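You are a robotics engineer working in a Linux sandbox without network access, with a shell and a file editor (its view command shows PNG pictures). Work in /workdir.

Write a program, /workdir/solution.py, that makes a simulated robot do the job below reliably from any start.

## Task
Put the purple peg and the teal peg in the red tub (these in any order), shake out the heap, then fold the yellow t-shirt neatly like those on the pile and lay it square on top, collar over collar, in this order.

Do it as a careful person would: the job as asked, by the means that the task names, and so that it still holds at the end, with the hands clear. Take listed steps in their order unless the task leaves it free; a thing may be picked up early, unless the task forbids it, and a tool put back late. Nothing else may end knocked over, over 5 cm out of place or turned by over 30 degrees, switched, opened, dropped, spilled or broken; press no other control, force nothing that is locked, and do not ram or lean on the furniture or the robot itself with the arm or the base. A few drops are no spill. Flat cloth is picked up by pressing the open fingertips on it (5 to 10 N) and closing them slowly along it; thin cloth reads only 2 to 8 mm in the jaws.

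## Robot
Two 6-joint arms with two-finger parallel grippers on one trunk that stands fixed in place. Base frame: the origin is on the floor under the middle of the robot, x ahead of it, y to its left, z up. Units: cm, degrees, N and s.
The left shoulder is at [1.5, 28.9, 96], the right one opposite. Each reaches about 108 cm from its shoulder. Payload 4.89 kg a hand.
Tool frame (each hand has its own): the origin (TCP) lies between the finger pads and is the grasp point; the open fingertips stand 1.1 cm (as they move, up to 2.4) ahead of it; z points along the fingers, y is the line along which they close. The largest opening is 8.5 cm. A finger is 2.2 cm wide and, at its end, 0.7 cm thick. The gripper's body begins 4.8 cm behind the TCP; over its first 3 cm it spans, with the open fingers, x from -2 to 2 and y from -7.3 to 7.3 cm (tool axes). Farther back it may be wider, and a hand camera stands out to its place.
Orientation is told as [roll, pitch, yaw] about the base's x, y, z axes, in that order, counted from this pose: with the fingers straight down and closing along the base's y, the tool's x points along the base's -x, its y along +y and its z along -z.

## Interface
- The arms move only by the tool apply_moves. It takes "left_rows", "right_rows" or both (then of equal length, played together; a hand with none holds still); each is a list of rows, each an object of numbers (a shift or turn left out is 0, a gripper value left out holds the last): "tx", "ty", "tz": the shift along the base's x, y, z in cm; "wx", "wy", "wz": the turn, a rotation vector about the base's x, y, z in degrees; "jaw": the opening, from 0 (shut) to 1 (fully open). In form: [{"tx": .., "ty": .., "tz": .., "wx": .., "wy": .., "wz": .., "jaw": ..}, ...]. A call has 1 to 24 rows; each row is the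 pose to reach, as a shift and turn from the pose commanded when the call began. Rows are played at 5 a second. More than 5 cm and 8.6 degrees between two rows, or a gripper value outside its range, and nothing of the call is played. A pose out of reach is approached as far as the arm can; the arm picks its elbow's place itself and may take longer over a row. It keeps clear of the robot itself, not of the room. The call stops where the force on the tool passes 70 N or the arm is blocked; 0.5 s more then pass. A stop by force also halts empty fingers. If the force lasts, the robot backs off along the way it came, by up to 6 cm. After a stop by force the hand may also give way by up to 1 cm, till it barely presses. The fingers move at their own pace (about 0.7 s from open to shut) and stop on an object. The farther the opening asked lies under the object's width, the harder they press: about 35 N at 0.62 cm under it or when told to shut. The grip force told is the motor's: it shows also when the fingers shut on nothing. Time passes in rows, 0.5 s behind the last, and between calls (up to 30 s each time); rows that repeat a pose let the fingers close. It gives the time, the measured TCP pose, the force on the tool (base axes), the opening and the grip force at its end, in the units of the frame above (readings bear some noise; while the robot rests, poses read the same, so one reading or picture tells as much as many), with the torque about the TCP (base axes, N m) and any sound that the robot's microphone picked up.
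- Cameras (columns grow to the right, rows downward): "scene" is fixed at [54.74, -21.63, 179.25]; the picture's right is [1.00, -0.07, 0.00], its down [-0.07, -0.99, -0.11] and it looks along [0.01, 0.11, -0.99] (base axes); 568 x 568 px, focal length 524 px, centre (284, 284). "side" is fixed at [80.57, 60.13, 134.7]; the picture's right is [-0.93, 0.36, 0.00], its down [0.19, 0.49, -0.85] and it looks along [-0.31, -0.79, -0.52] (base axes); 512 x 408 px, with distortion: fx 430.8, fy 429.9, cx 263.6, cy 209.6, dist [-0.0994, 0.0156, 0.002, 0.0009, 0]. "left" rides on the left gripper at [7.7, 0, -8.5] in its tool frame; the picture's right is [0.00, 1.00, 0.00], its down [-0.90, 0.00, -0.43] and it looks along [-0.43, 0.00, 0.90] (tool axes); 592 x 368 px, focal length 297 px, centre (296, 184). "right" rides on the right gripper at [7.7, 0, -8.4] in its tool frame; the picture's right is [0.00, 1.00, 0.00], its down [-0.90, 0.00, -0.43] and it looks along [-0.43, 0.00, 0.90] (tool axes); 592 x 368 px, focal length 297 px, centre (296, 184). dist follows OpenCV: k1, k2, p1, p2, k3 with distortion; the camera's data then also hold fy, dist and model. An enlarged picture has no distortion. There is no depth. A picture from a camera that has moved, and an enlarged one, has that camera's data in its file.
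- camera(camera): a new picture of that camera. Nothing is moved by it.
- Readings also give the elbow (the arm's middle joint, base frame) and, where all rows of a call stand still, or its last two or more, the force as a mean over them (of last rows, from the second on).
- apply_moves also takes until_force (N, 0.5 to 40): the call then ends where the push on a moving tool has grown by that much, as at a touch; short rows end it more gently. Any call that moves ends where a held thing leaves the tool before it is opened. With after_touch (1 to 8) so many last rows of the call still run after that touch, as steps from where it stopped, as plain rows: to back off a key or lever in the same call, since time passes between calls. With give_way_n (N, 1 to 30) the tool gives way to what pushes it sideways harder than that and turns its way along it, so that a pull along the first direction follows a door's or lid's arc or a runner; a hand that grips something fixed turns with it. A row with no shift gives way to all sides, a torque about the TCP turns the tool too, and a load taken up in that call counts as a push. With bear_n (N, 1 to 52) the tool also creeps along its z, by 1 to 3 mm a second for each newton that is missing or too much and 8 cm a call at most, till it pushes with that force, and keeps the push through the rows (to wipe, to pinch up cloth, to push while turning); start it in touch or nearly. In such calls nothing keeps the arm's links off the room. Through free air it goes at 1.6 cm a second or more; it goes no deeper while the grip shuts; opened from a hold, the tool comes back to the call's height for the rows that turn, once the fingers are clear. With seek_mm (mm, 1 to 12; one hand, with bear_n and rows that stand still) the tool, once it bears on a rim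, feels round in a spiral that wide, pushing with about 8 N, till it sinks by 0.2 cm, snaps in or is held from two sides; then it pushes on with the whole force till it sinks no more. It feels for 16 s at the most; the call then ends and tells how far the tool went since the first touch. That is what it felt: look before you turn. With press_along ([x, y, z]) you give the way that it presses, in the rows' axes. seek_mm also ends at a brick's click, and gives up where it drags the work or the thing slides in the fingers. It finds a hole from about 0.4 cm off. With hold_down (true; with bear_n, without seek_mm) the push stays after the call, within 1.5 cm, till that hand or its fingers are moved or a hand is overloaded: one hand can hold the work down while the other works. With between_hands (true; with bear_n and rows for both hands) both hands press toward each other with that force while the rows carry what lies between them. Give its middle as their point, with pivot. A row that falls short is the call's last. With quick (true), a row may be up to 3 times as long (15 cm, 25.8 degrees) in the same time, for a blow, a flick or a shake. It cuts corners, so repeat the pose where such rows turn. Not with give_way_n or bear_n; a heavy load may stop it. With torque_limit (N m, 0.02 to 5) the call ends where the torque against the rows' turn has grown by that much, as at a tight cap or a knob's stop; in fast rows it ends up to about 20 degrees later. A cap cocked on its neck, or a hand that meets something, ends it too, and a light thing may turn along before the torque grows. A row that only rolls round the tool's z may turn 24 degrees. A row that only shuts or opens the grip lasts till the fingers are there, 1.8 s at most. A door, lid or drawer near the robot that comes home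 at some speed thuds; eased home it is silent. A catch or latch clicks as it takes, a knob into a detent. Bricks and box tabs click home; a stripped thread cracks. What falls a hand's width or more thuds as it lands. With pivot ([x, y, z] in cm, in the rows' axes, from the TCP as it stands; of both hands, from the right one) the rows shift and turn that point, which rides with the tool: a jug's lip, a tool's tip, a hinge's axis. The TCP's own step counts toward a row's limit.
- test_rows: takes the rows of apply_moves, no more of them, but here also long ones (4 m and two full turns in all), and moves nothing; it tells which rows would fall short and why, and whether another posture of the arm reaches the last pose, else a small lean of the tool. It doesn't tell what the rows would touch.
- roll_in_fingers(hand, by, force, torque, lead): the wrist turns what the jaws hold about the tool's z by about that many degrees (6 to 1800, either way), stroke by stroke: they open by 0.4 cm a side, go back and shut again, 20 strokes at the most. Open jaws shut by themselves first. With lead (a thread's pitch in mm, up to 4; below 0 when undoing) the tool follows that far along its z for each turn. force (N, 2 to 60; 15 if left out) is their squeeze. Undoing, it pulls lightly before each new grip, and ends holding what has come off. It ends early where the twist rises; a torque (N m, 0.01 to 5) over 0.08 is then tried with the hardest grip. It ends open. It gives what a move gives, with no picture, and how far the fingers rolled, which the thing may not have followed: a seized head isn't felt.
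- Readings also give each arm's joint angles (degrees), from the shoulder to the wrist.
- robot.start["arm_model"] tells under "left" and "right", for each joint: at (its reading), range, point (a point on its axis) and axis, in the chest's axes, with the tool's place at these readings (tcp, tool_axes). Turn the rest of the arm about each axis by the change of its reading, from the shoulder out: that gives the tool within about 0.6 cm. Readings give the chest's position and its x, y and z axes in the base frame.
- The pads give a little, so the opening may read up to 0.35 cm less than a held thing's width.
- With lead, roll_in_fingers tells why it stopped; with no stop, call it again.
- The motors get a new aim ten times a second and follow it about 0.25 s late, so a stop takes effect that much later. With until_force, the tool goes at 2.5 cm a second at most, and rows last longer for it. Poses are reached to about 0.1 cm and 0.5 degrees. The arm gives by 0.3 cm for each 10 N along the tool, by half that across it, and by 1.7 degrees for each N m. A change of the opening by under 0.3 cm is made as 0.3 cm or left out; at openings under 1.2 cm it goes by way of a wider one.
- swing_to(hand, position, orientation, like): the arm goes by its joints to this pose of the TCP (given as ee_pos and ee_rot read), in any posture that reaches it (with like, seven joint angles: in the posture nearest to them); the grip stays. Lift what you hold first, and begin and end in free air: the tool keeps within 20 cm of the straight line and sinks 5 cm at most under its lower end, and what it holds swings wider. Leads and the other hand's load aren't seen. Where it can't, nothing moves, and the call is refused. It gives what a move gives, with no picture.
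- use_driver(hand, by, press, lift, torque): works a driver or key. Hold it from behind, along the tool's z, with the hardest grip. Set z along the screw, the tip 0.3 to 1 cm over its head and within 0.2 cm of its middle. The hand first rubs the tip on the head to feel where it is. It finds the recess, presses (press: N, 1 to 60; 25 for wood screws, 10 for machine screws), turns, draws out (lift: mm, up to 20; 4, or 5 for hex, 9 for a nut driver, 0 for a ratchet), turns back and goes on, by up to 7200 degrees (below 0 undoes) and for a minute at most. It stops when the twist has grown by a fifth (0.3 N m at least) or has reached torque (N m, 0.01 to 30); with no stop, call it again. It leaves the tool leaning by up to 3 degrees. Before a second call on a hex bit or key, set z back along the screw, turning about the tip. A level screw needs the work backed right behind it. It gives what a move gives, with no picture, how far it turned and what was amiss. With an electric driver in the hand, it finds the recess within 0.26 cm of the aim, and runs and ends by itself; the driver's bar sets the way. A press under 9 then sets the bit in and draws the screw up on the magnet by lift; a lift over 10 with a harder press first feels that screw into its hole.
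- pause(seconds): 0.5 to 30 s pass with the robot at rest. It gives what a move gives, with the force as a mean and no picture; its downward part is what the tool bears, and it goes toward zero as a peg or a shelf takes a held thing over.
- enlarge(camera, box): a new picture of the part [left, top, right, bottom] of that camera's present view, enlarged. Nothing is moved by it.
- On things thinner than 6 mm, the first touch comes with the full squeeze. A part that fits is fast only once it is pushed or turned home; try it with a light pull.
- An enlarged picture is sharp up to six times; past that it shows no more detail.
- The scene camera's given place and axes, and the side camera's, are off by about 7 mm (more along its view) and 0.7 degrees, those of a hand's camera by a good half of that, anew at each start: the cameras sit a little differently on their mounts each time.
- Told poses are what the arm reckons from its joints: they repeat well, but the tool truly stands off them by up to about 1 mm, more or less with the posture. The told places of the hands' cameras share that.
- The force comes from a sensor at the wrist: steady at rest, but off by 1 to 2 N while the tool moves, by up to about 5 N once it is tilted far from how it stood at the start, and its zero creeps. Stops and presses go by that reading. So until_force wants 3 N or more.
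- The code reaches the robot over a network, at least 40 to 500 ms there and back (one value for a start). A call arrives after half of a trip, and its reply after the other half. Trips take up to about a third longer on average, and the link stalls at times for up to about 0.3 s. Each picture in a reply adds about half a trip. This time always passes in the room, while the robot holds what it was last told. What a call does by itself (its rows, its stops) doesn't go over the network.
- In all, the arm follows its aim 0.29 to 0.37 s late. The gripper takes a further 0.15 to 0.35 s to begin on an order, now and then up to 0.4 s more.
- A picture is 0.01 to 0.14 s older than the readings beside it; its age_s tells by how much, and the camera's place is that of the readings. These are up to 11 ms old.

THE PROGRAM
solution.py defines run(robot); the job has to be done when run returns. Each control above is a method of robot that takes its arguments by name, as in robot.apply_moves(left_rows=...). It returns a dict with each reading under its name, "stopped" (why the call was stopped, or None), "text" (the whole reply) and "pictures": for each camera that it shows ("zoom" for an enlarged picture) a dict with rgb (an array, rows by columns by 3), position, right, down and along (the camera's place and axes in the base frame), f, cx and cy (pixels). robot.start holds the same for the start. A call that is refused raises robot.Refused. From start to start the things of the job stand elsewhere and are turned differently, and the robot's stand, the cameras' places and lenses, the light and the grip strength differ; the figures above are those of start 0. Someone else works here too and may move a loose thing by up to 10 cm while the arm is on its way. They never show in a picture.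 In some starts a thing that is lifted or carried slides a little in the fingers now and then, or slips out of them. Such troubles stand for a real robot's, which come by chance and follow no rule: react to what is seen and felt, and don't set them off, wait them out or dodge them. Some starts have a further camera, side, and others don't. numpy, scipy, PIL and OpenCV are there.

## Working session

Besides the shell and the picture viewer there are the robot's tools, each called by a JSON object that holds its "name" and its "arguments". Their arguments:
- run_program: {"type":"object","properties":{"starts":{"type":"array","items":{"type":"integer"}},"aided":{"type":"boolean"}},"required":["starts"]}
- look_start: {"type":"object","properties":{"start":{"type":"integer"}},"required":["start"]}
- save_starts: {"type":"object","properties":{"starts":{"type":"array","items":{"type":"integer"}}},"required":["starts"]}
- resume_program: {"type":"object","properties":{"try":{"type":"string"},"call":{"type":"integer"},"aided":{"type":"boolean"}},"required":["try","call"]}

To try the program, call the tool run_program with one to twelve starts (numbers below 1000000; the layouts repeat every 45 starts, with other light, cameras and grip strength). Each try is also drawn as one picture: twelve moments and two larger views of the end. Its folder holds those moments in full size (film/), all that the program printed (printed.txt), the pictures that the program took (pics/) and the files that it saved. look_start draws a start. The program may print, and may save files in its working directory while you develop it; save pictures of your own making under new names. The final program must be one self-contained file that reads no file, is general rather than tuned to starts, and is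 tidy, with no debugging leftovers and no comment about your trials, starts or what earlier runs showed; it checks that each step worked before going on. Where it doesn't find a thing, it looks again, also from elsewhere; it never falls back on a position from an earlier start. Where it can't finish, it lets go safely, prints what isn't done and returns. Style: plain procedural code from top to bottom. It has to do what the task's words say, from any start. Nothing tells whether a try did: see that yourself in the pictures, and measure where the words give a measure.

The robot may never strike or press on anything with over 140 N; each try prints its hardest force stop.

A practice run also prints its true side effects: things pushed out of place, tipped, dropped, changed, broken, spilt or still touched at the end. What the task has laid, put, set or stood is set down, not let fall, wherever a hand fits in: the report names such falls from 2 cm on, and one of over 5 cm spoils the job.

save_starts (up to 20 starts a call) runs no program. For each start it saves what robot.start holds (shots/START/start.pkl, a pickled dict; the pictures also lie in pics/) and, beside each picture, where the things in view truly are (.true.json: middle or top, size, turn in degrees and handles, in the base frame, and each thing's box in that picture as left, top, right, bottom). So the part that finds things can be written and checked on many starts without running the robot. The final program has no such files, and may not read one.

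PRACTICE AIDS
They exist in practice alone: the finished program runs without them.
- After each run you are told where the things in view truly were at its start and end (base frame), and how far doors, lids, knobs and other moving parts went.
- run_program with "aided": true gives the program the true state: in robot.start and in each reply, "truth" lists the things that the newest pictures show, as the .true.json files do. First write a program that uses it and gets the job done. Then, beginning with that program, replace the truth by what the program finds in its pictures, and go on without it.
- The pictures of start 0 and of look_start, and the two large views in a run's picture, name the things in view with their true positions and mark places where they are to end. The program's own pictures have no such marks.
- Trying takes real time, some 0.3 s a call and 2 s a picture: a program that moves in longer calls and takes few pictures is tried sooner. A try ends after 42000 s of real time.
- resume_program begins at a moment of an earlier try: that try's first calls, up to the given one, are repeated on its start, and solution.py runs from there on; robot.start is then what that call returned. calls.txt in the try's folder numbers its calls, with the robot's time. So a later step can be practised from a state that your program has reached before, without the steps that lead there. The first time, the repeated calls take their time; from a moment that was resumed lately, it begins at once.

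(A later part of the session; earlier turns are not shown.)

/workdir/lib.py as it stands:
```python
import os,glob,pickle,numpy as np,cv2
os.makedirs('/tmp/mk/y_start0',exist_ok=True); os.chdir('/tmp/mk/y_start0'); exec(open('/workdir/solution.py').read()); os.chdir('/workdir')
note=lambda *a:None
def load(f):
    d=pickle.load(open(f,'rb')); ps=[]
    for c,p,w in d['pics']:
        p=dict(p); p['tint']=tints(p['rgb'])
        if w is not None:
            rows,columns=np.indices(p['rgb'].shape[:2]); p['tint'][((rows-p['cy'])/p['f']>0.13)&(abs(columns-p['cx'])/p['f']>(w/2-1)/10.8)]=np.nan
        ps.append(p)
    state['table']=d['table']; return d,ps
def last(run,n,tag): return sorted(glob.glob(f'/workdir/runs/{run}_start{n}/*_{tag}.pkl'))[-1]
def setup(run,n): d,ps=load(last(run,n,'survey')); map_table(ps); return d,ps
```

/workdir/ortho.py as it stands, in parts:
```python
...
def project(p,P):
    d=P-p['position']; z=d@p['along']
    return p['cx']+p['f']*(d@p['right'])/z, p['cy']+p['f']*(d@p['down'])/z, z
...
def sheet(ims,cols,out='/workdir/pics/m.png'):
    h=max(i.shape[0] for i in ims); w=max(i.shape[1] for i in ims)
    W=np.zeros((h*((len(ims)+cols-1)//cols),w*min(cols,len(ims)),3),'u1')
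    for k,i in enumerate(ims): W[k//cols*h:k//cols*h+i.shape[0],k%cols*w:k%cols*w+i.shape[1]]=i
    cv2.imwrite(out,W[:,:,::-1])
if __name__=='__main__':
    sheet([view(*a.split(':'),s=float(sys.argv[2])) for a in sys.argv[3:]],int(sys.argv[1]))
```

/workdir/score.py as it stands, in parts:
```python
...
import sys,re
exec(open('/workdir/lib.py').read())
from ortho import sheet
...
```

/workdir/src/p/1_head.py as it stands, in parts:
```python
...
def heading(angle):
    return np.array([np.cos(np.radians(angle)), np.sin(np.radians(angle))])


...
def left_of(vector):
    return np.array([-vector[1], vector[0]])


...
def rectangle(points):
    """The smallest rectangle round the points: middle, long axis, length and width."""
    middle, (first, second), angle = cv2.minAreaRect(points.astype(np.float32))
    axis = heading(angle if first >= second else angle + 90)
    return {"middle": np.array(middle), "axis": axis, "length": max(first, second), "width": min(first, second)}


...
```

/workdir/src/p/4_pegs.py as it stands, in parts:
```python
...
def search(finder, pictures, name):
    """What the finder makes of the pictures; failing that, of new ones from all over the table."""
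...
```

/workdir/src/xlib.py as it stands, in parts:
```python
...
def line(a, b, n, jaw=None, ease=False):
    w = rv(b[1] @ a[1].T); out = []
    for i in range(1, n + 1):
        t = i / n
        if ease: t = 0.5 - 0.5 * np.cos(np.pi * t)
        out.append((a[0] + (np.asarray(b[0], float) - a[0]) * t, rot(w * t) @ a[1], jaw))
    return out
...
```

View /workdir/pics/m1.png

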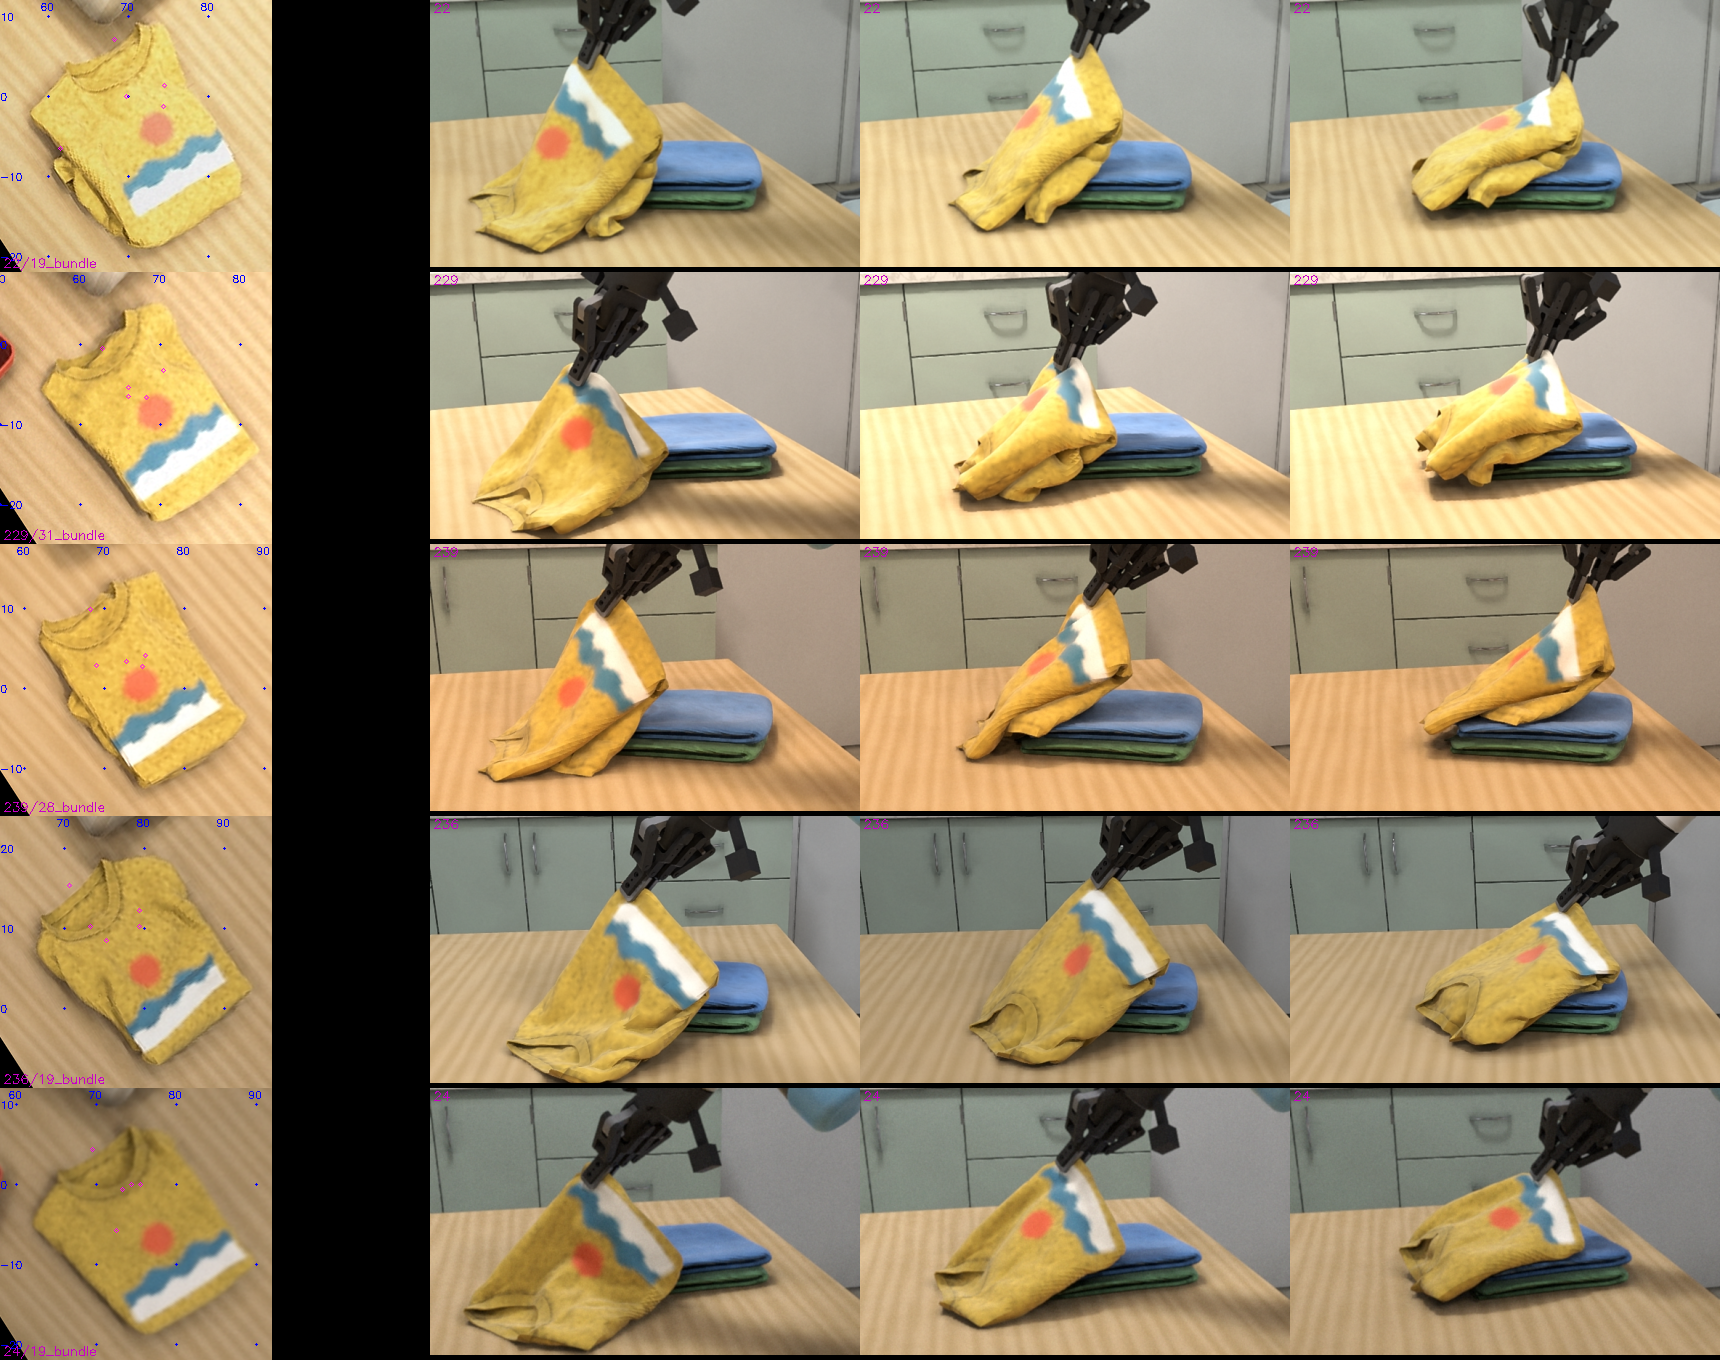

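View /workdir/pics/m2.png

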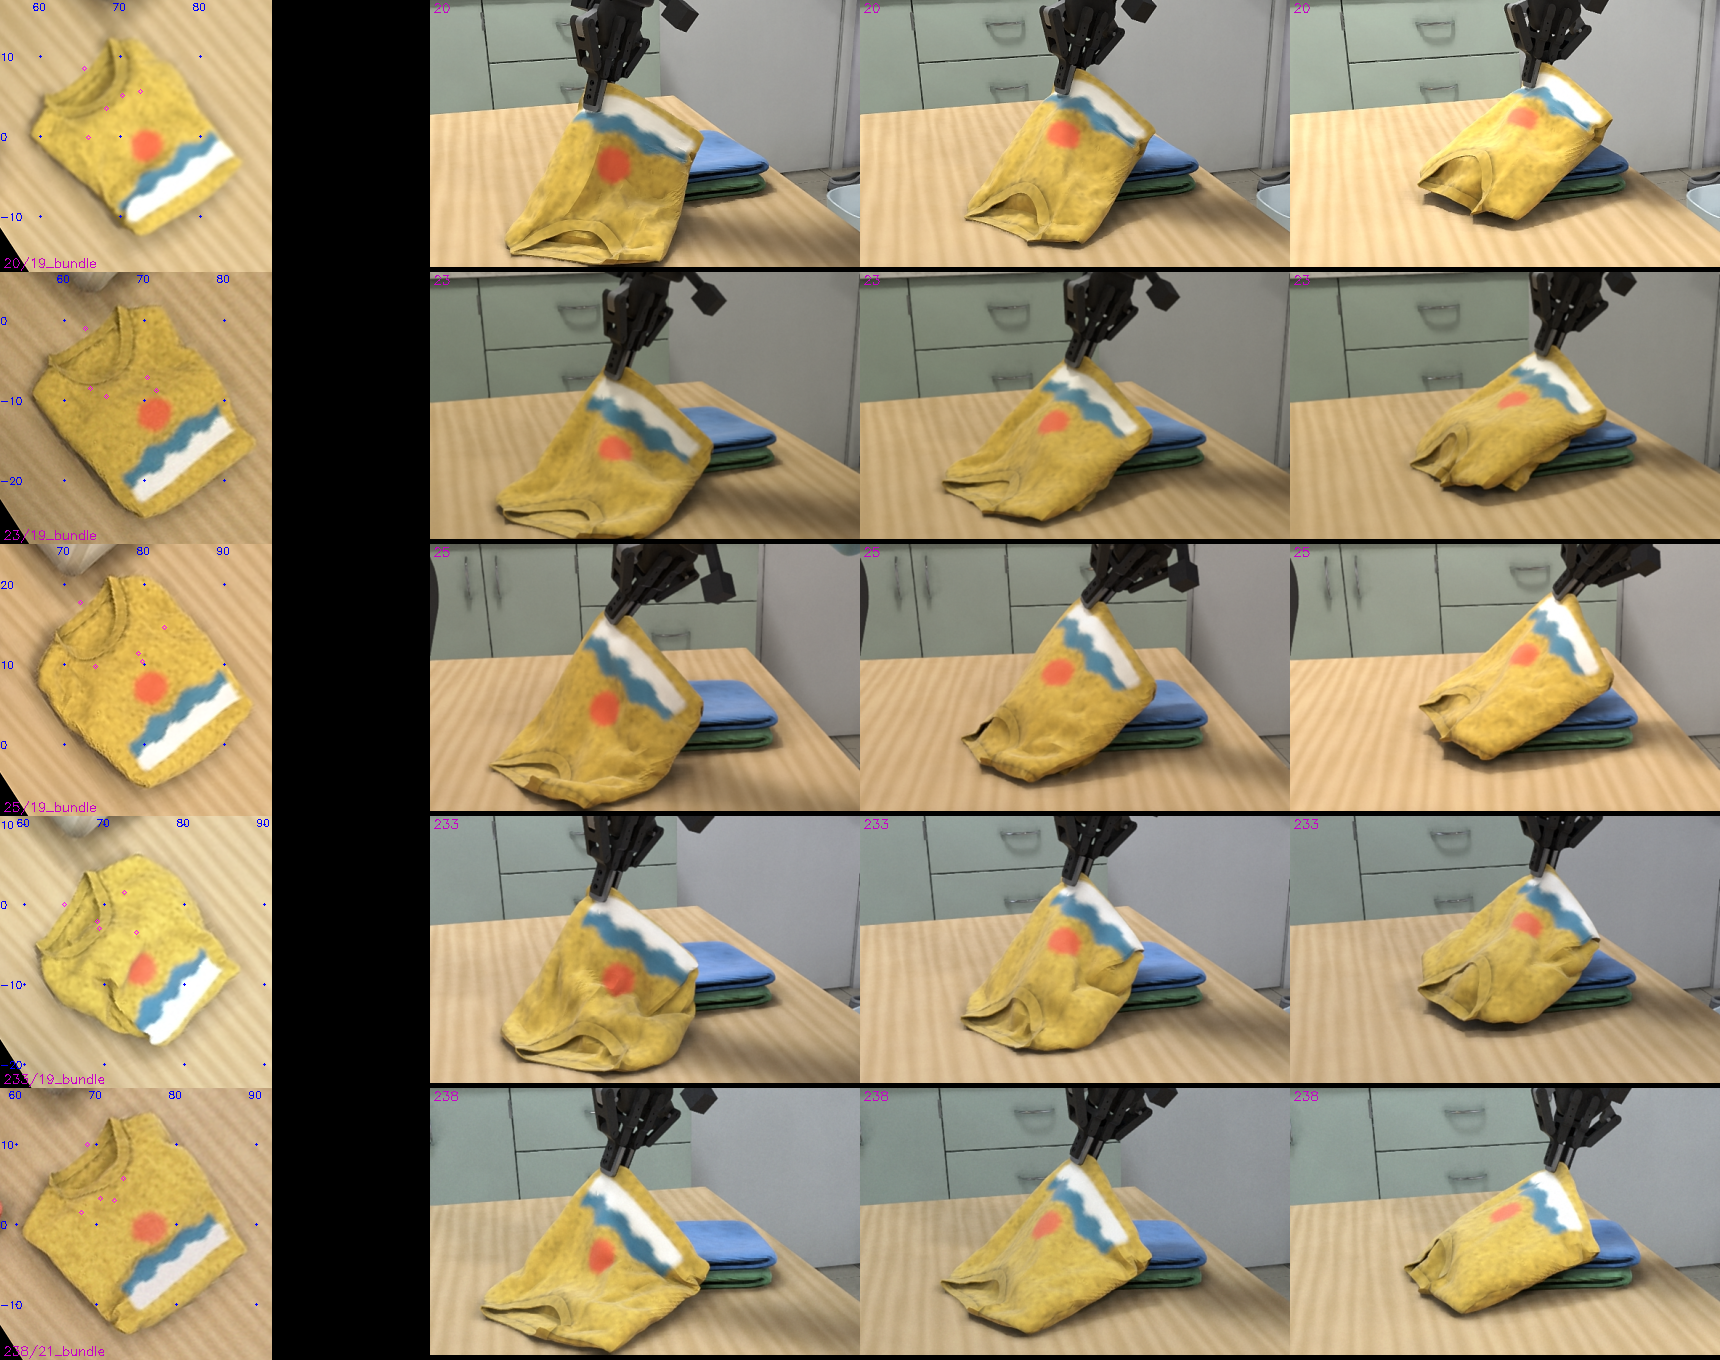

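```bash
cd /workdir; cat > /tmp/stg.py <<'E'
exec(open('/workdir/lib.py').read())
import re,sys
from ortho import sheet
def frame_view(p,c,ax,z,s,hw,hl):
    v,u=np.indices((int(2*hl*s),int(2*hw*s))); W=c+((hl-v/s)[...,None]*ax+(hw-u/s)[...,None]*left_of(ax))
    r=np.dstack([W,np.full(u.shape,z)])-p['position']; d=r@p['along']
    return cv2.remap(p['rgb'],(p['cx']+p['f']*(r@p['right'])/d).astype('f4'),(p['cy']+p['f']*(r@p['down'])/d).astype('f4'),cv2.INTER_CUBIC)
vec=lambda s:np.array(s.split(),float)
def fr(l): return vec(re.search(r'middle:\[([^\]]*)\]',l).group(1)),heading(float(re.search(r'axis:<([^>]*)>',l).group(1))),float(re.search(r'width:(\S+)',l).group(1)),float(re.search(r'length:(\S+)',l).group(1))
if __name__=='__main__':
  ims=[]
  for n in sys.argv[2].split(','):
    d=f'/workdir/runs/{sys.argv[1]}_start{n}'; L=open(d+'/log.txt').read().split('\n'); row=[]
    c,ax,w,l=fr([x for x in L if x.startswith('frame')][-1]); G=lambda t:sorted(glob.glob(d+f'/*_{t}.pkl'))
    P=lambda f,k=-1:pickle.load(open(f,'rb'))['pics'][k][1]
    row.append(frame_view(P(G('lay2')[-1]),c,ax,74.6,5.5,24,24))
    for f in (G('side')[0],G('side')[-1]):
        im=frame_view(P(f),c,ax,75.2,5.5,16,24).copy(); cv2.line(im,(88,0),(88,264),(0,0,0)); row.append(im)
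    for f,x in zip(G('bundle'),[x for x in L if x.startswith('bundle')]):
        c,ax,w,l=fr(x); im=frame_view(P(f),c,ax,75.5,8.25,14,16).copy(); cv2.rectangle(im,(int(115.5-w*4.125),int(132-l*4.125)),(int(115.5+w*4.125),int(132+l*4.125)),(0,0,0)); row.append(im)
    im=np.hstack(row[:5]); cv2.putText(im,n,(3,12),0,.45,(200,0,200)); ims.append(im)
  sheet(ims,2)
E
python3 /tmp/stg.py 015 20,21,22,23,24,25,229,230,233,236,238,239
```

```text
(no output)
```

View /workdir/pics/m.png

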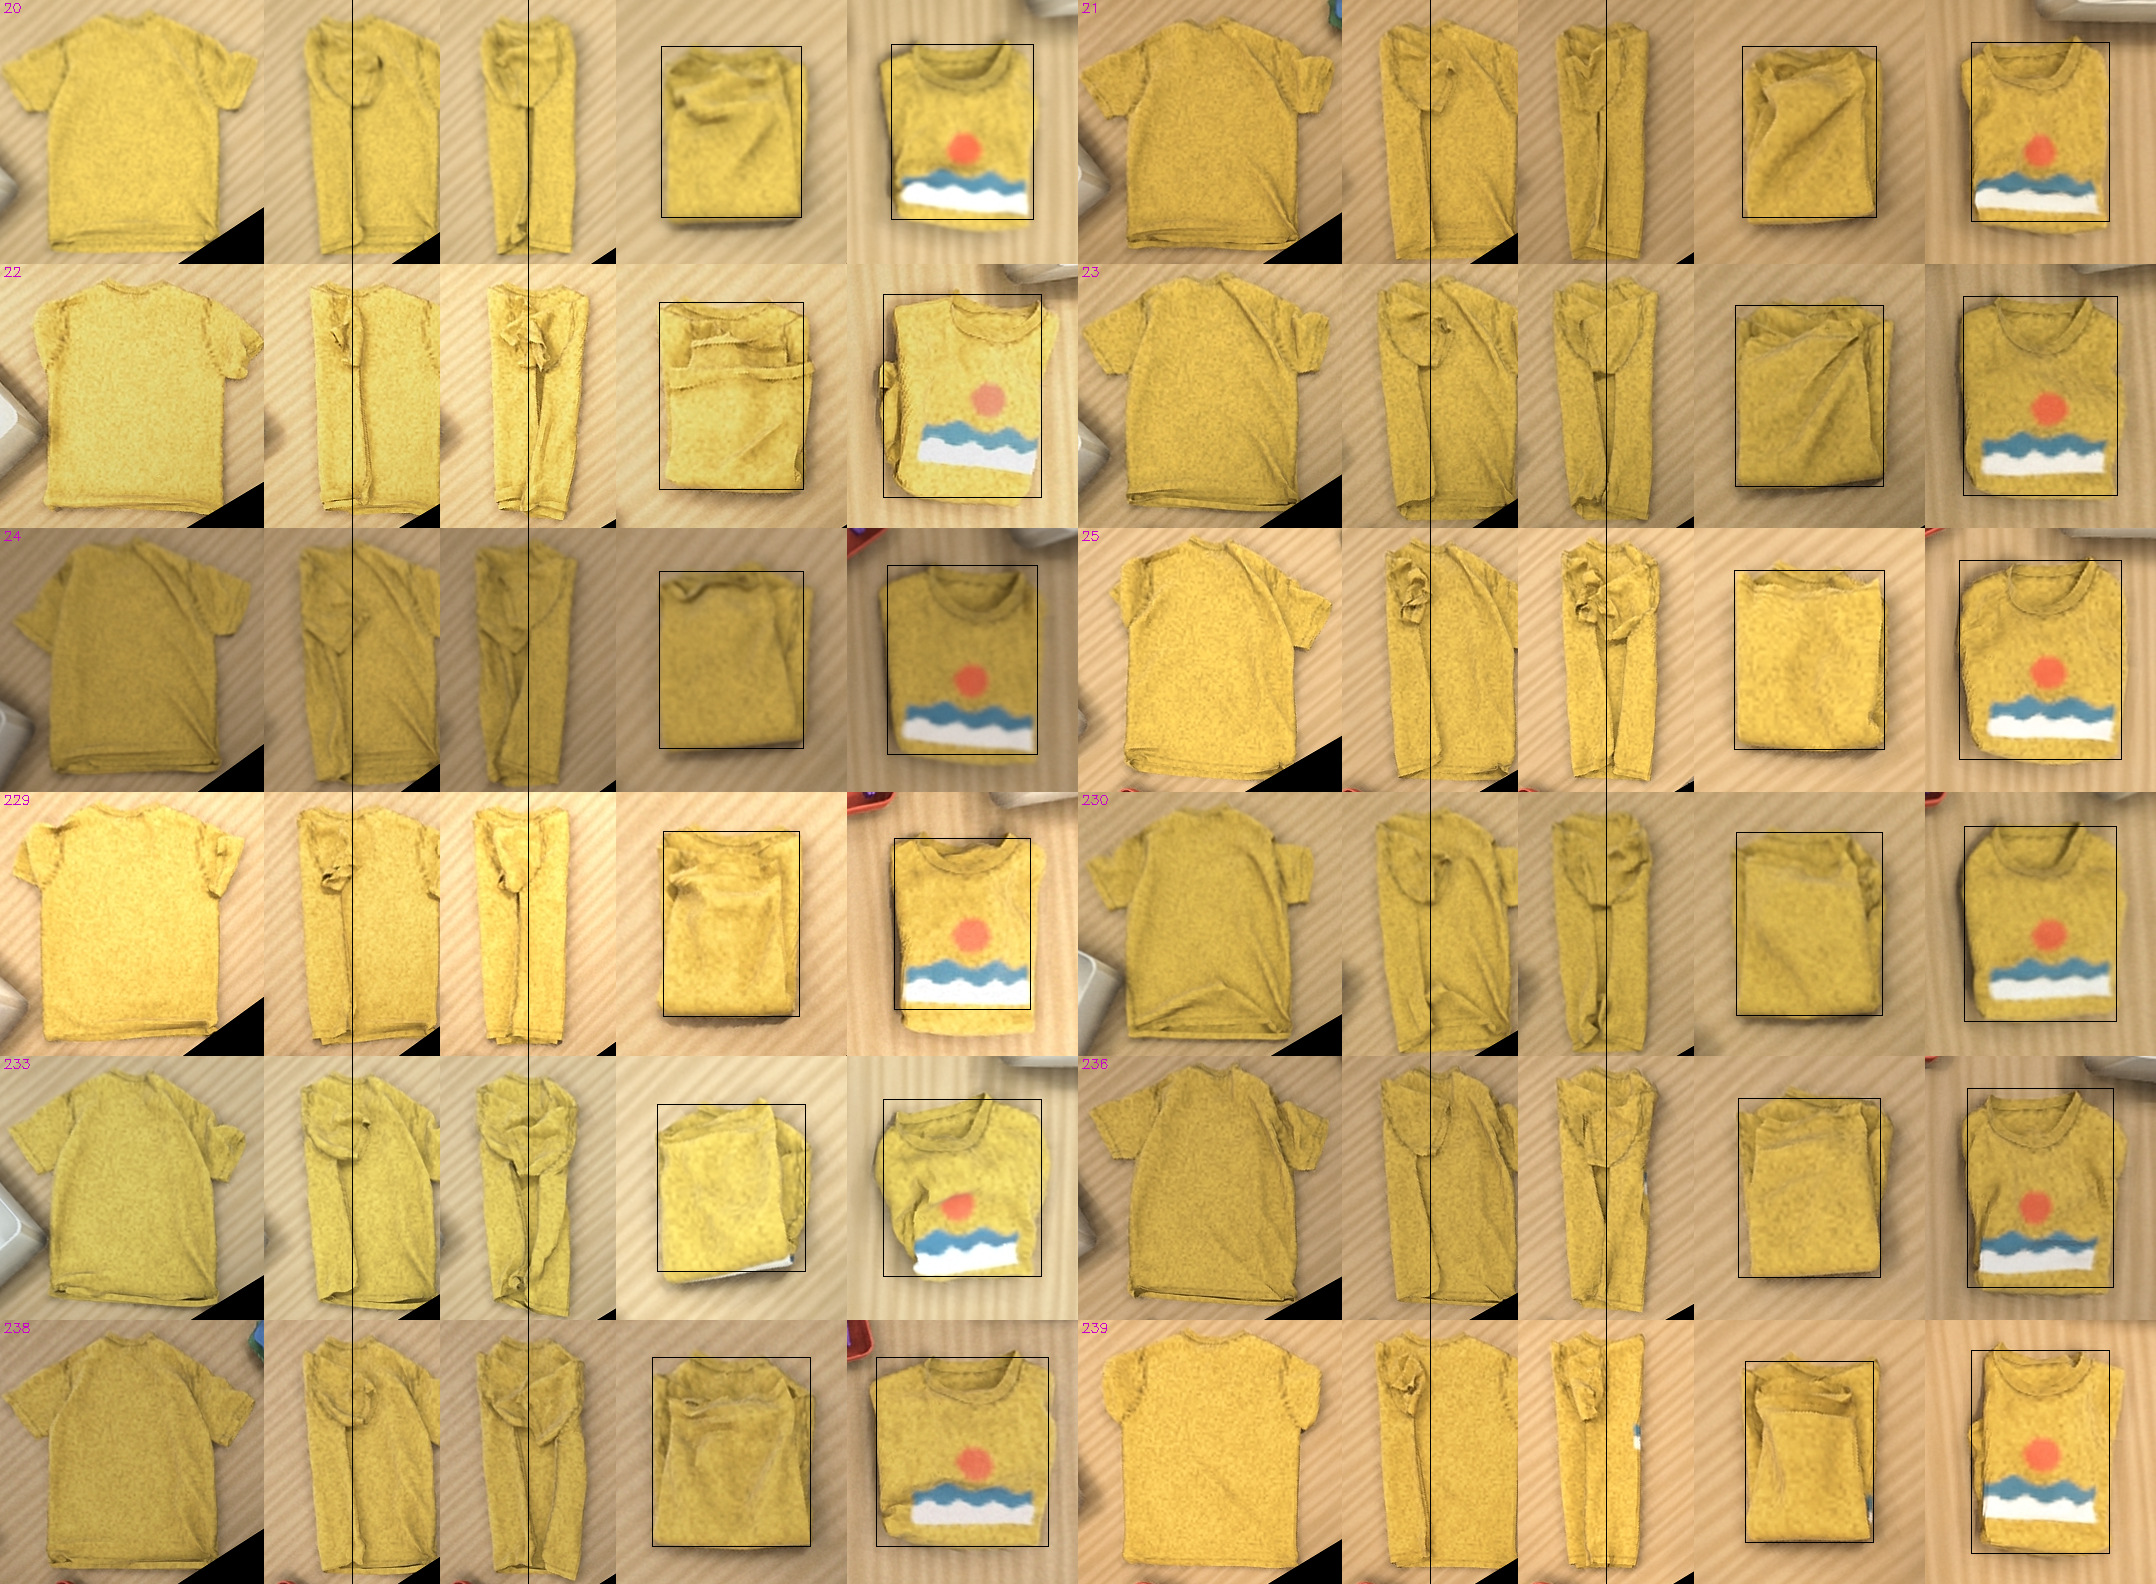

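```bash
cd /workdir; ls; wc -l src/p/*.py; cat src/p/1_head.py
```

```text
bak
build.sh
chain.py
col.py
fit2.py
fitcol.py
layouts.pkl
lib.py
mk.sh
mock.py
mock0.py
mockall.sh
mont.py
ortho.py
pics
runs
score.py
shots
solution.py
src
start0
sub.py
tab.py
view.py
  156 src/p/1_head.py
  247 src/p/2_arm.py
  264 src/p/3_see.py
  116 src/p/4_pegs.py
  498 src/p/5_cloth.py
 1281 total
"""Put two pegs in a tub, then shake out a t-shirt, fold it and lay it on a pile.

Units are cm, degrees and N, in the robot's base frame. The pose of a hand is the
vector [x, y, z, yaw, lean_x, lean_y, opening]: where its shut fingertips are, its
roll about the fingers, which way and how far the fingers lean from straight down,
and the gap between the jaws.
"""
import cv2
import numpy as np
from scipy import ndimage
from scipy.spatial.transform import Rotation

HANDS = ("left", "right")
SIDE = {"left": 1, "right": -1}
FULL_OPENING = 8.5
FINGER_LENGTH = 2.4          # from the TCP to the shut fingertips
FINGERS_DOWN = np.diag([-1.0, 1.0, -1.0])

# The arms: the foot of each, the link lengths, and how far the wrist may be from the foot.
ARM_FOOT = {"left": np.array([6.0, 42.0, 96.0]), "right": np.array([6.0, -42.0, 96.0])}
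UPPER_ARM, FOREARM, WRIST_OFFSET, WRIST_LINK, TOOL_LENGTH = 42.5, 39.2, 13.4, 10.0, 26.6
MAX_STRETCH = 80.4
MAX_ROLL = 165.0
MAX_REACH = 105.5            # of the fingertips, near the table

# Balls that cover an arm. Each row: the share of the upper arm and of the forearm, then cm
# inward, along the wrist link, and along the tool's z, x and y, and last the radius.
BALLS = np.array(
    [[share, 0, 13.8, 0, 0, 0, 0, 9.5] for share in (0.5, 0.75, 1)]
    + [[1, 0, 1, 0, 0, 0, 0, 9.0]]
    + [[1, share, 1, 0, 0, 0, 0, 5.5] for share in (0.25, 0.45, 0.65, 0.85)]
    + [[1, 1, inward, 0, 0, 0, 0, 4.5] for inward in (-1, 6)]
    + [[1, 1, 13.4, link, 0, 0, 0, 5.7] for link in (-3, 1, 5)]
    + [[1, 1, 13.4, 10, along, 0, 0, 4.5] for along in (-3, 0.5, 4, 8, 12, 15.5)]
    + [[1, 1, 13.4, 10, 15.7, 7.7, 0, 3.3]]
    + [[1, 1, 13.4, 10, 18.8, 0, jaw, 2.7] for jaw in (-1, 1)]
    + [[1, 1, 13.4, 10, 24.4, 0, jaw, 1.0] for jaw in (-0.75, 0.75)])
LOW_BALLS = slice(6, None)   # those that can come near the table

# The map of the table top, indexed by x and y.
CELL = 0.25
MAP_CORNER = np.array([20.0, -85.0])
MAP = np.stack(np.meshgrid(np.arange(480), np.arange(600), indexing="ij"), -1) * CELL + MAP_CORNER

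CRUISE = 15.0                # height over the table at which empty hands cross it
RIM_OVERHANG = 1.5           # how far the rim of a tall thing may stand out over its foot
ELBOW_ROOM = 5.5             # and how far a pinching hand wants to be from that rim
HELD_WIDTH = 0.08            # shut jaws that read more than this hold something
THICKEST_CLOTH = 1.9         # and cloth reads less than this

HEAP_OPENING = 5.5
EDGE_OPENING = 4.2
FOLD_OPENING = 5.0
EDGE_CLEARANCE = 1.5         # how far outside a cloth's edge the outer finger comes down
EDGE_BITE = EDGE_OPENING - EDGE_CLEARANCE
EDGE_FOLLOW = 0.7
SLEEVE_DROP = 28.0           # how far the shirt hangs down from its sleeves
HEM_DROP = 39.5              # and from its hem
SWING_REACH = 36.0           # how far past the hem's place the hands swing
FOLD_ARCH = 0.8
FOLD_LEAN = 12.0
WIDTH_MARGIN = 0.2
TAPER = 2.0
COLLAR_SHIFT = 1.5
LENGTH_MARGIN = 1.0
FLIP_DRAG = 3.0
FLIP_LEAN = 15.0
DRAG_LIFT = 10.0
DRAG_DESCENT = 1.6
DRAG_SPREAD = 8.0            # the mean distance of a folded shirt's friction from its middle

state = {}


class Mishap(Exception):
    """A step went wrong in a way that a new attempt may mend."""


class Missed(Mishap):
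    """A pinch failed and left the shirt much as it lay."""


class GiveUp(Exception):
    """The job cannot be finished."""


# ---------------------------------------------------------------- plane geometry

def heading(angle):
    return np.array([np.cos(np.radians(angle)), np.sin(np.radians(angle))])


def angle_of(vector):
    return np.degrees(np.arctan2(vector[1], vector[0]))


def left_of(vector):
    return np.array([-vector[1], vector[0]])


def axes_of(axis):
    """The rows that turn (ahead, to the left) along this axis into x and y."""
    return np.array([axis, left_of(axis)])


def unit(vector):
    return vector / (np.linalg.norm(vector, axis=-1, keepdims=True) + 1e-9)


def wrap(angle, period=360.0):
    return (angle + period / 2) % period - period / 2


def cells(mask):
    return MAP[mask]


def map_value(layer, points):
    index = np.rint((np.asarray(points)[..., :2] - MAP_CORNER) / CELL).astype(int)
    return layer[np.clip(index[..., 0], 0, layer.shape[0] - 1), np.clip(index[..., 1], 0, layer.shape[1] - 1)]


def farthest(points, direction):
    """The middle of the few points that lie farthest in this direction."""
    if not len(points):
        raise Mishap("the shirt does not lie as expected")
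    along = points @ direction
    return points[along > along.max() - 0.35].mean(0)


def rectangle(points):
    """The smallest rectangle round the points: middle, long axis, length and width."""
    middle, (first, second), angle = cv2.minAreaRect(points.astype(np.float32))
    axis = heading(angle if first >= second else angle + 90)
    return {"middle": np.array(middle), "axis": axis, "length": max(first, second), "width": min(first, second)}


def outline(points, outward, stations):
    """How far the points reach outward at each station along the direction to its left."""
    along, across = points @ outward, points @ left_of(outward)
    return np.array([along[abs(across - station) < 0.5].max(initial=-1e3) for station in stations])


def edge_line(points, outward, one_end, other_end):
    """The straight edge on the outward side, between two points: a point of it and its normal."""
    stations = np.linspace(one_end @ left_of(outward), other_end @ left_of(outward), 33)
    reach = outline(points, outward, stations)
    along = stations - stations[16]
    slope = np.median((reach[16:] - reach[:17]) / (along[16:] - along[:17]))
    offset = np.median(reach - slope * along)
    on_line = abs(reach - offset - slope * along) < 0.5
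    if on_line.sum() > 12:
        slope, offset = np.polyfit(along[on_line], reach[on_line], 1)
    return offset * outward + stations[16] * left_of(outward), unit(outward - slope * left_of(outward))
```

```bash
cd /workdir; cat src/p/2_arm.py
```

```text
# ---------------------------------------------------------------- the arms

def pose(place, height, yaw, lean=(0, 0), opening=0.0):
    """A pose at a height over the table."""
    return np.array([place[0], place[1], state["table"] + height, yaw, lean[0], lean[1], opening], float)


def shifted(start, by=(0, 0), up=0.0, opening=None):
    moved = start + np.array([by[0], by[1], up, 0, 0, 0, 0])
    if opening is not None:
        moved[6] = opening
    return moved


def tool_axes(poses):
    zero = np.zeros(len(poses))
    lean = Rotation.from_rotvec(np.radians(np.column_stack([poses[:, 5], -poses[:, 4], zero])))
    roll = Rotation.from_rotvec(np.radians(np.column_stack([zero, zero, poses[:, 3]])))
    return (lean * roll).as_matrix() @ FINGERS_DOWN


def finger_shortening(opening):
    """How far the fingertips draw back as the jaws open."""
    return 5.7 - np.sqrt(5.7 ** 2 - (opening / 2 - 0.5) ** 2)


def turned_pose(tips, turn, near_yaw, opening):
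    """The pose of a hand that is turned so from pointing straight down."""
    fingers = turn.apply([0, 0, -1])
    lean = unit(fingers[:2]) * np.degrees(np.arccos(np.clip(-fingers[2], -1, 1)))
    roll = Rotation.from_rotvec(np.radians([lean[1], -lean[0], 0])).inv() * turn
    return np.array([*tips, near_yaw + wrap(np.degrees(roll.as_rotvec()[2]) - near_yaw), *lean, opening])


def measured_pose(hand, near_yaw):
    reply = state["reply"]
    turn = Rotation.from_euler("xyz", reply[hand + "_ee_rot"], degrees=True)
    tips = reply[hand + "_ee_pos"] + turn.apply([0, 0, -FINGER_LENGTH])
    return turned_pose(tips, turn, near_yaw, min(reply[hand + "_width"], FULL_OPENING))


def arm_balls(hand, poses):
    """For each pose: the middles of the balls that cover the arm, and by how many cm it is
    out of reach or too near the table and the things on it."""
    axes = tool_axes(poses)
    fingers = axes[:, :, 2]
    flange = poses[:, :3] - TOOL_LENGTH * fingers - ARM_FOOT[hand]
    distance = np.maximum(np.hypot(flange[:, 0], flange[:, 1]), WRIST_OFFSET)
    bearing = np.arctan2(flange[:, 1], flange[:, 0]) + SIDE[hand] * np.arcsin(WRIST_OFFSET / distance)
    normal = np.column_stack([-np.sin(bearing), np.cos(bearing), 0 * bearing])
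    inward = -SIDE[hand] * normal
    link = unit(np.cross(fingers, normal))
    wrist = flange - WRIST_LINK * link - WRIST_OFFSET * inward
    stretch = np.linalg.norm(wrist, axis=1, keepdims=True)
    along = (UPPER_ARM ** 2 - FOREARM ** 2 + stretch ** 2) / (2 * stretch)
    elbow = unit(wrist) * along + np.cross(unit(wrist), normal) * np.sqrt(np.maximum(UPPER_ARM ** 2 - along ** 2, 0))
    knuckle = axes[:, :, 1] * (2.0 + 0.32 * poses[:, 6:])
    parts = np.stack([elbow, wrist - elbow, inward, link, fingers, axes[:, :, 0], knuckle], 1)
    balls = ARM_FOOT[hand] + BALLS[:, :7] @ parts

    roll = np.arctan2((axes[:, :, 1] * link).sum(1), (axes[:, :, 1] * np.cross(link, fingers)).sum(1))
    strain = np.maximum(stretch[:, 0] - MAX_STRETCH, 0) * 3 + np.maximum(np.degrees(abs(roll)) - MAX_ROLL, 0)
    low = balls[:, LOW_BALLS]
    gap = np.full(low.shape[:2], 99.0)
    for height, distances in state["obstacles"]:
        above = np.maximum(low[..., 2] - state["table"] - height, 0)
        gap = np.minimum(gap, np.hypot(np.maximum(map_value(distances, low), 0), above))
    return balls, strain + np.maximum(BALLS[LOW_BALLS, 7] + 0.6 - gap, 0).max(1)


def within_reach(hand, places, radius=MAX_REACH):
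    """The places, drawn toward the arm's foot where they lie too far from it."""
    offsets = places - ARM_FOOT[hand][:2]
    return ARM_FOOT[hand][:2] + offsets * np.minimum(radius / np.linalg.norm(offsets, axis=-1, keepdims=True), 1)


def overlap(balls, other_balls):
    """By how many cm the two arms come too near each other."""
    gaps = np.linalg.norm(balls[:, :, None] - other_balls[:, None], axis=-1) - BALLS[:, 7, None] - BALLS[:, 7]
    return np.maximum(-gaps.min((1, 2)), 0)


def choose(options):
    """From each hand's (poses, costs), the cheapest poses that are in reach and clear."""
    wanted = list(options)
    options = {hand: options.get(hand, (state[hand][None], np.zeros(1))) for hand in HANDS}
    balls, costs, strains, best = {}, {}, {}, {}
    for hand, (poses, cost) in options.items():
        balls[hand], strains[hand] = arm_balls(hand, poses)
        costs[hand] = cost + 40 * strains[hand]
        best[hand] = costs[hand].argmin()
    for weight in (0.3, 1, 4, 30):
        if not overlap(*[balls[hand][best[hand]][None] for hand in HANDS])[0]:
            break
        for hand, other in (HANDS, HANDS[::-1]):
            few = np.argsort(costs[hand])[:250]
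            best[hand] = few[(costs[hand][few] + weight * overlap(balls[hand][few], balls[other][best[other]][None])).argmin()]
    tight(options, balls, strains, best)  #dev
    return {hand: options[hand][0][best[hand]] for hand in wanted}


def leaning(wish, before=None):
    """Options for choose: the wished pose with any lean, the nearer the wish and the pose before the cheaper."""
    steps = np.arange(-70, 71, 5.0)
    poses = np.tile(wish, (len(steps) ** 2, 1))
    poses[:, 4:6] += np.stack(np.meshgrid(steps, steps), -1).reshape(-1, 2)
    poses = poses[np.hypot(poses[:, 4], poses[:, 5]) <= 75]
    cost = ((poses[:, 4:6] - wish[4:6]) ** 2).sum(1) / 400
    if before is not None:
        cost += ((poses[:, 4:6] - before[4:6]) ** 2).sum(1) / 600
    return poses, cost


def pitched(place, yaws, opening):
    """Options for choose: poses with both fingertips on the table, the more upright the cheaper."""
    poses = np.array([pose(place + 0.6 * np.sin(np.radians(2 * pitch)) * heading(yaw), 1.1 * abs(np.sin(np.radians(pitch))),
                           yaw, pitch * heading(yaw), opening) for yaw in yaws for pitch in range(-44, 61, 4)])
    return poses, (poses[:, 4:6] ** 2).sum(1) / 400 + (wrap(poses[:, 3] - yaws[0], 180) / 15) ** 2


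def with_leans(wishes):
    """A run of wished poses, each given the lean that keeps it in reach and clear."""
    goals, before = [], state
    for wish in wishes:
        before = choose({hand: leaning(wish[hand], before.get(hand)) for hand in wish})
        goals.append(before)
    return goals


def tcp_and_turn(poses):
    axes = tool_axes(poses)
    return poses[:, :3] - FINGER_LENGTH * axes[:, :, 2], Rotation.from_matrix(axes)


def rows_through(goals, pace=4.5):
    """Each hand's poses, one for each row, on straight legs through the goals."""
    now = {hand: state[hand] for hand in HANDS if any(hand in goal for goal in goals)}
    rows = {hand: [] for hand in now}
    for goal in goals:
        count = 1
        for hand in goal:
            places, turns = tcp_and_turn(np.linspace(now[hand], goal[hand], 9))
            step = np.linalg.norm(np.diff(places, axis=0), axis=1).max() / pace
            turn = np.degrees((turns[1:] * turns[:-1].inv()).magnitude()).max() / 8.2
            count = max(count, int(np.ceil(8 * max(step, turn))))
        for hand in now:
            leg = np.linspace(now[hand], goal.get(hand, now[hand]), count + 1)[1:]
            leg[:, 6] = leg[-1, 6]
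            rows[hand] += list(leg)
            now[hand] = leg[-1]
    return {hand: np.array(poses) for hand, poses in rows.items()}


def play(rows, **options):
    """Plays the rows. Returns why they ended early, or None."""
    for first in range(0, len(next(iter(rows.values()))), 24):
        arguments = {}
        for hand in rows:
            poses = np.vstack([state[hand], rows[hand][first:first + 24]])
            places, turns = tcp_and_turn(poses)
            steps = np.hstack([places[1:] - places[0], np.degrees((turns[1:] * turns[0].inv()).as_rotvec())])
            arguments[hand + "_rows"] = [dict(zip(("tx", "ty", "tz", "wx", "wy", "wz"), step)) for step in steps.tolist()]
            for row, was, opening in zip(arguments[hand + "_rows"], poses[:, 6], poses[1:, 6]):
                if opening != was:
                    row["jaw"] = float(opening / FULL_OPENING)
            state[hand] = poses[-1]
        reply = state["reply"] = state["robot"].apply_moves(**arguments, **options)
        brief(reply, len(poses) - 1, options)  #dev
        reached = {hand: measured_pose(hand, state[hand][3]) for hand in rows}
        trouble = reply["stopped"]
        if not trouble and any(np.linalg.norm(reached[hand][:3] - state[hand][:3]) > 1.5 for hand in rows):
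            trouble = "a hand fell short of its goal"
        if trouble:
            for hand in rows:
                gripping = state[hand][6] < 1.4 and reached[hand][6] < 2.4
                state[hand] = shifted(reached[hand], opening=state[hand][6] if gripping else None)
            return trouble
    return None


def move(*goals, pace=4.5):
    trouble = play(rows_through(goals, pace))
    if trouble:
        raise Mishap(trouble)


def tightness(rows):
    """The worst want of reach or room along the rows, in cm."""
    shapes = [arm_balls(hand, rows.get(hand, state[hand][None])) for hand in HANDS]
    return (overlap(shapes[0][0], shapes[1][0]) + shapes[0][1] + shapes[1][1]).max()


def parked(hand):
    return np.array([52, 36 * SIDE[hand], state["table"] + 38, 0, 0, 0, state[hand][6]])


def raised(poses):
    """The poses lifted to the height at which hands cross the table."""
    return choose({hand: leaning(shifted(low, up=max(state["table"] + CRUISE - low[2], 0))) for hand, low in poses.items()})


def travel(goal):
    """Takes hands up, across the table and down to the goal, by a way that keeps the arms apart."""
    start, above = raised({hand: state[hand] for hand in goal}), raised(goal)
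    ways = [[above]]
    for hand in goal:
        aside = shifted(start[hand], (0, 12 * SIDE[hand]))
        ways += [[{hand: above[hand]}, above], [{hand: aside}, above], [{**above, hand: parked(hand)}, above]]
    ways.append([{hand: parked(hand) for hand in goal}, above])
    ways = [distinct([start, *way, goal]) for way in ways]
    if ways[0]:
        move(*min(ways, key=lambda way: round(tightness(rows_through(way)), 1) + 0.01 * len(way)))


def distinct(goals):
    """The goals without those that change nothing."""
    now, kept = {hand: state[hand] for hand in HANDS}, []
    for goal in goals:
        if any(abs(goal[hand] - now[hand]).max() > 0.01 for hand in goal):
            kept.append(goal)
            now.update(goal)
    return kept


def feel(above, depth):
    """Lowers the shut right hand from a pose until it touches. Returns the height of what it touched."""
    travel({"left": parked("left"), "right": above})
    if not play(rows_through([{"right": shifted(above, up=-depth)}], 2.0), until_force=4):
        raise GiveUp("nothing was felt where a top was seen")
    touched = state["right"][2] - 0.7 * np.sin(np.radians(np.hypot(*above[4:6])))
    move({"right": above})
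    return touched


def holds(hand):
    return state[hand][6] < 1.4 and state["reply"][hand + "_width"] > HELD_WIDTH


def hold_cloth(hands):
    return all(holds(hand) and state["reply"][hand + "_width"] < THICKEST_CLOTH for hand in hands)


def check_grip(hands):
    if not hold_cloth(hands):
        raise Mishap("the cloth slipped out of the fingers")
```

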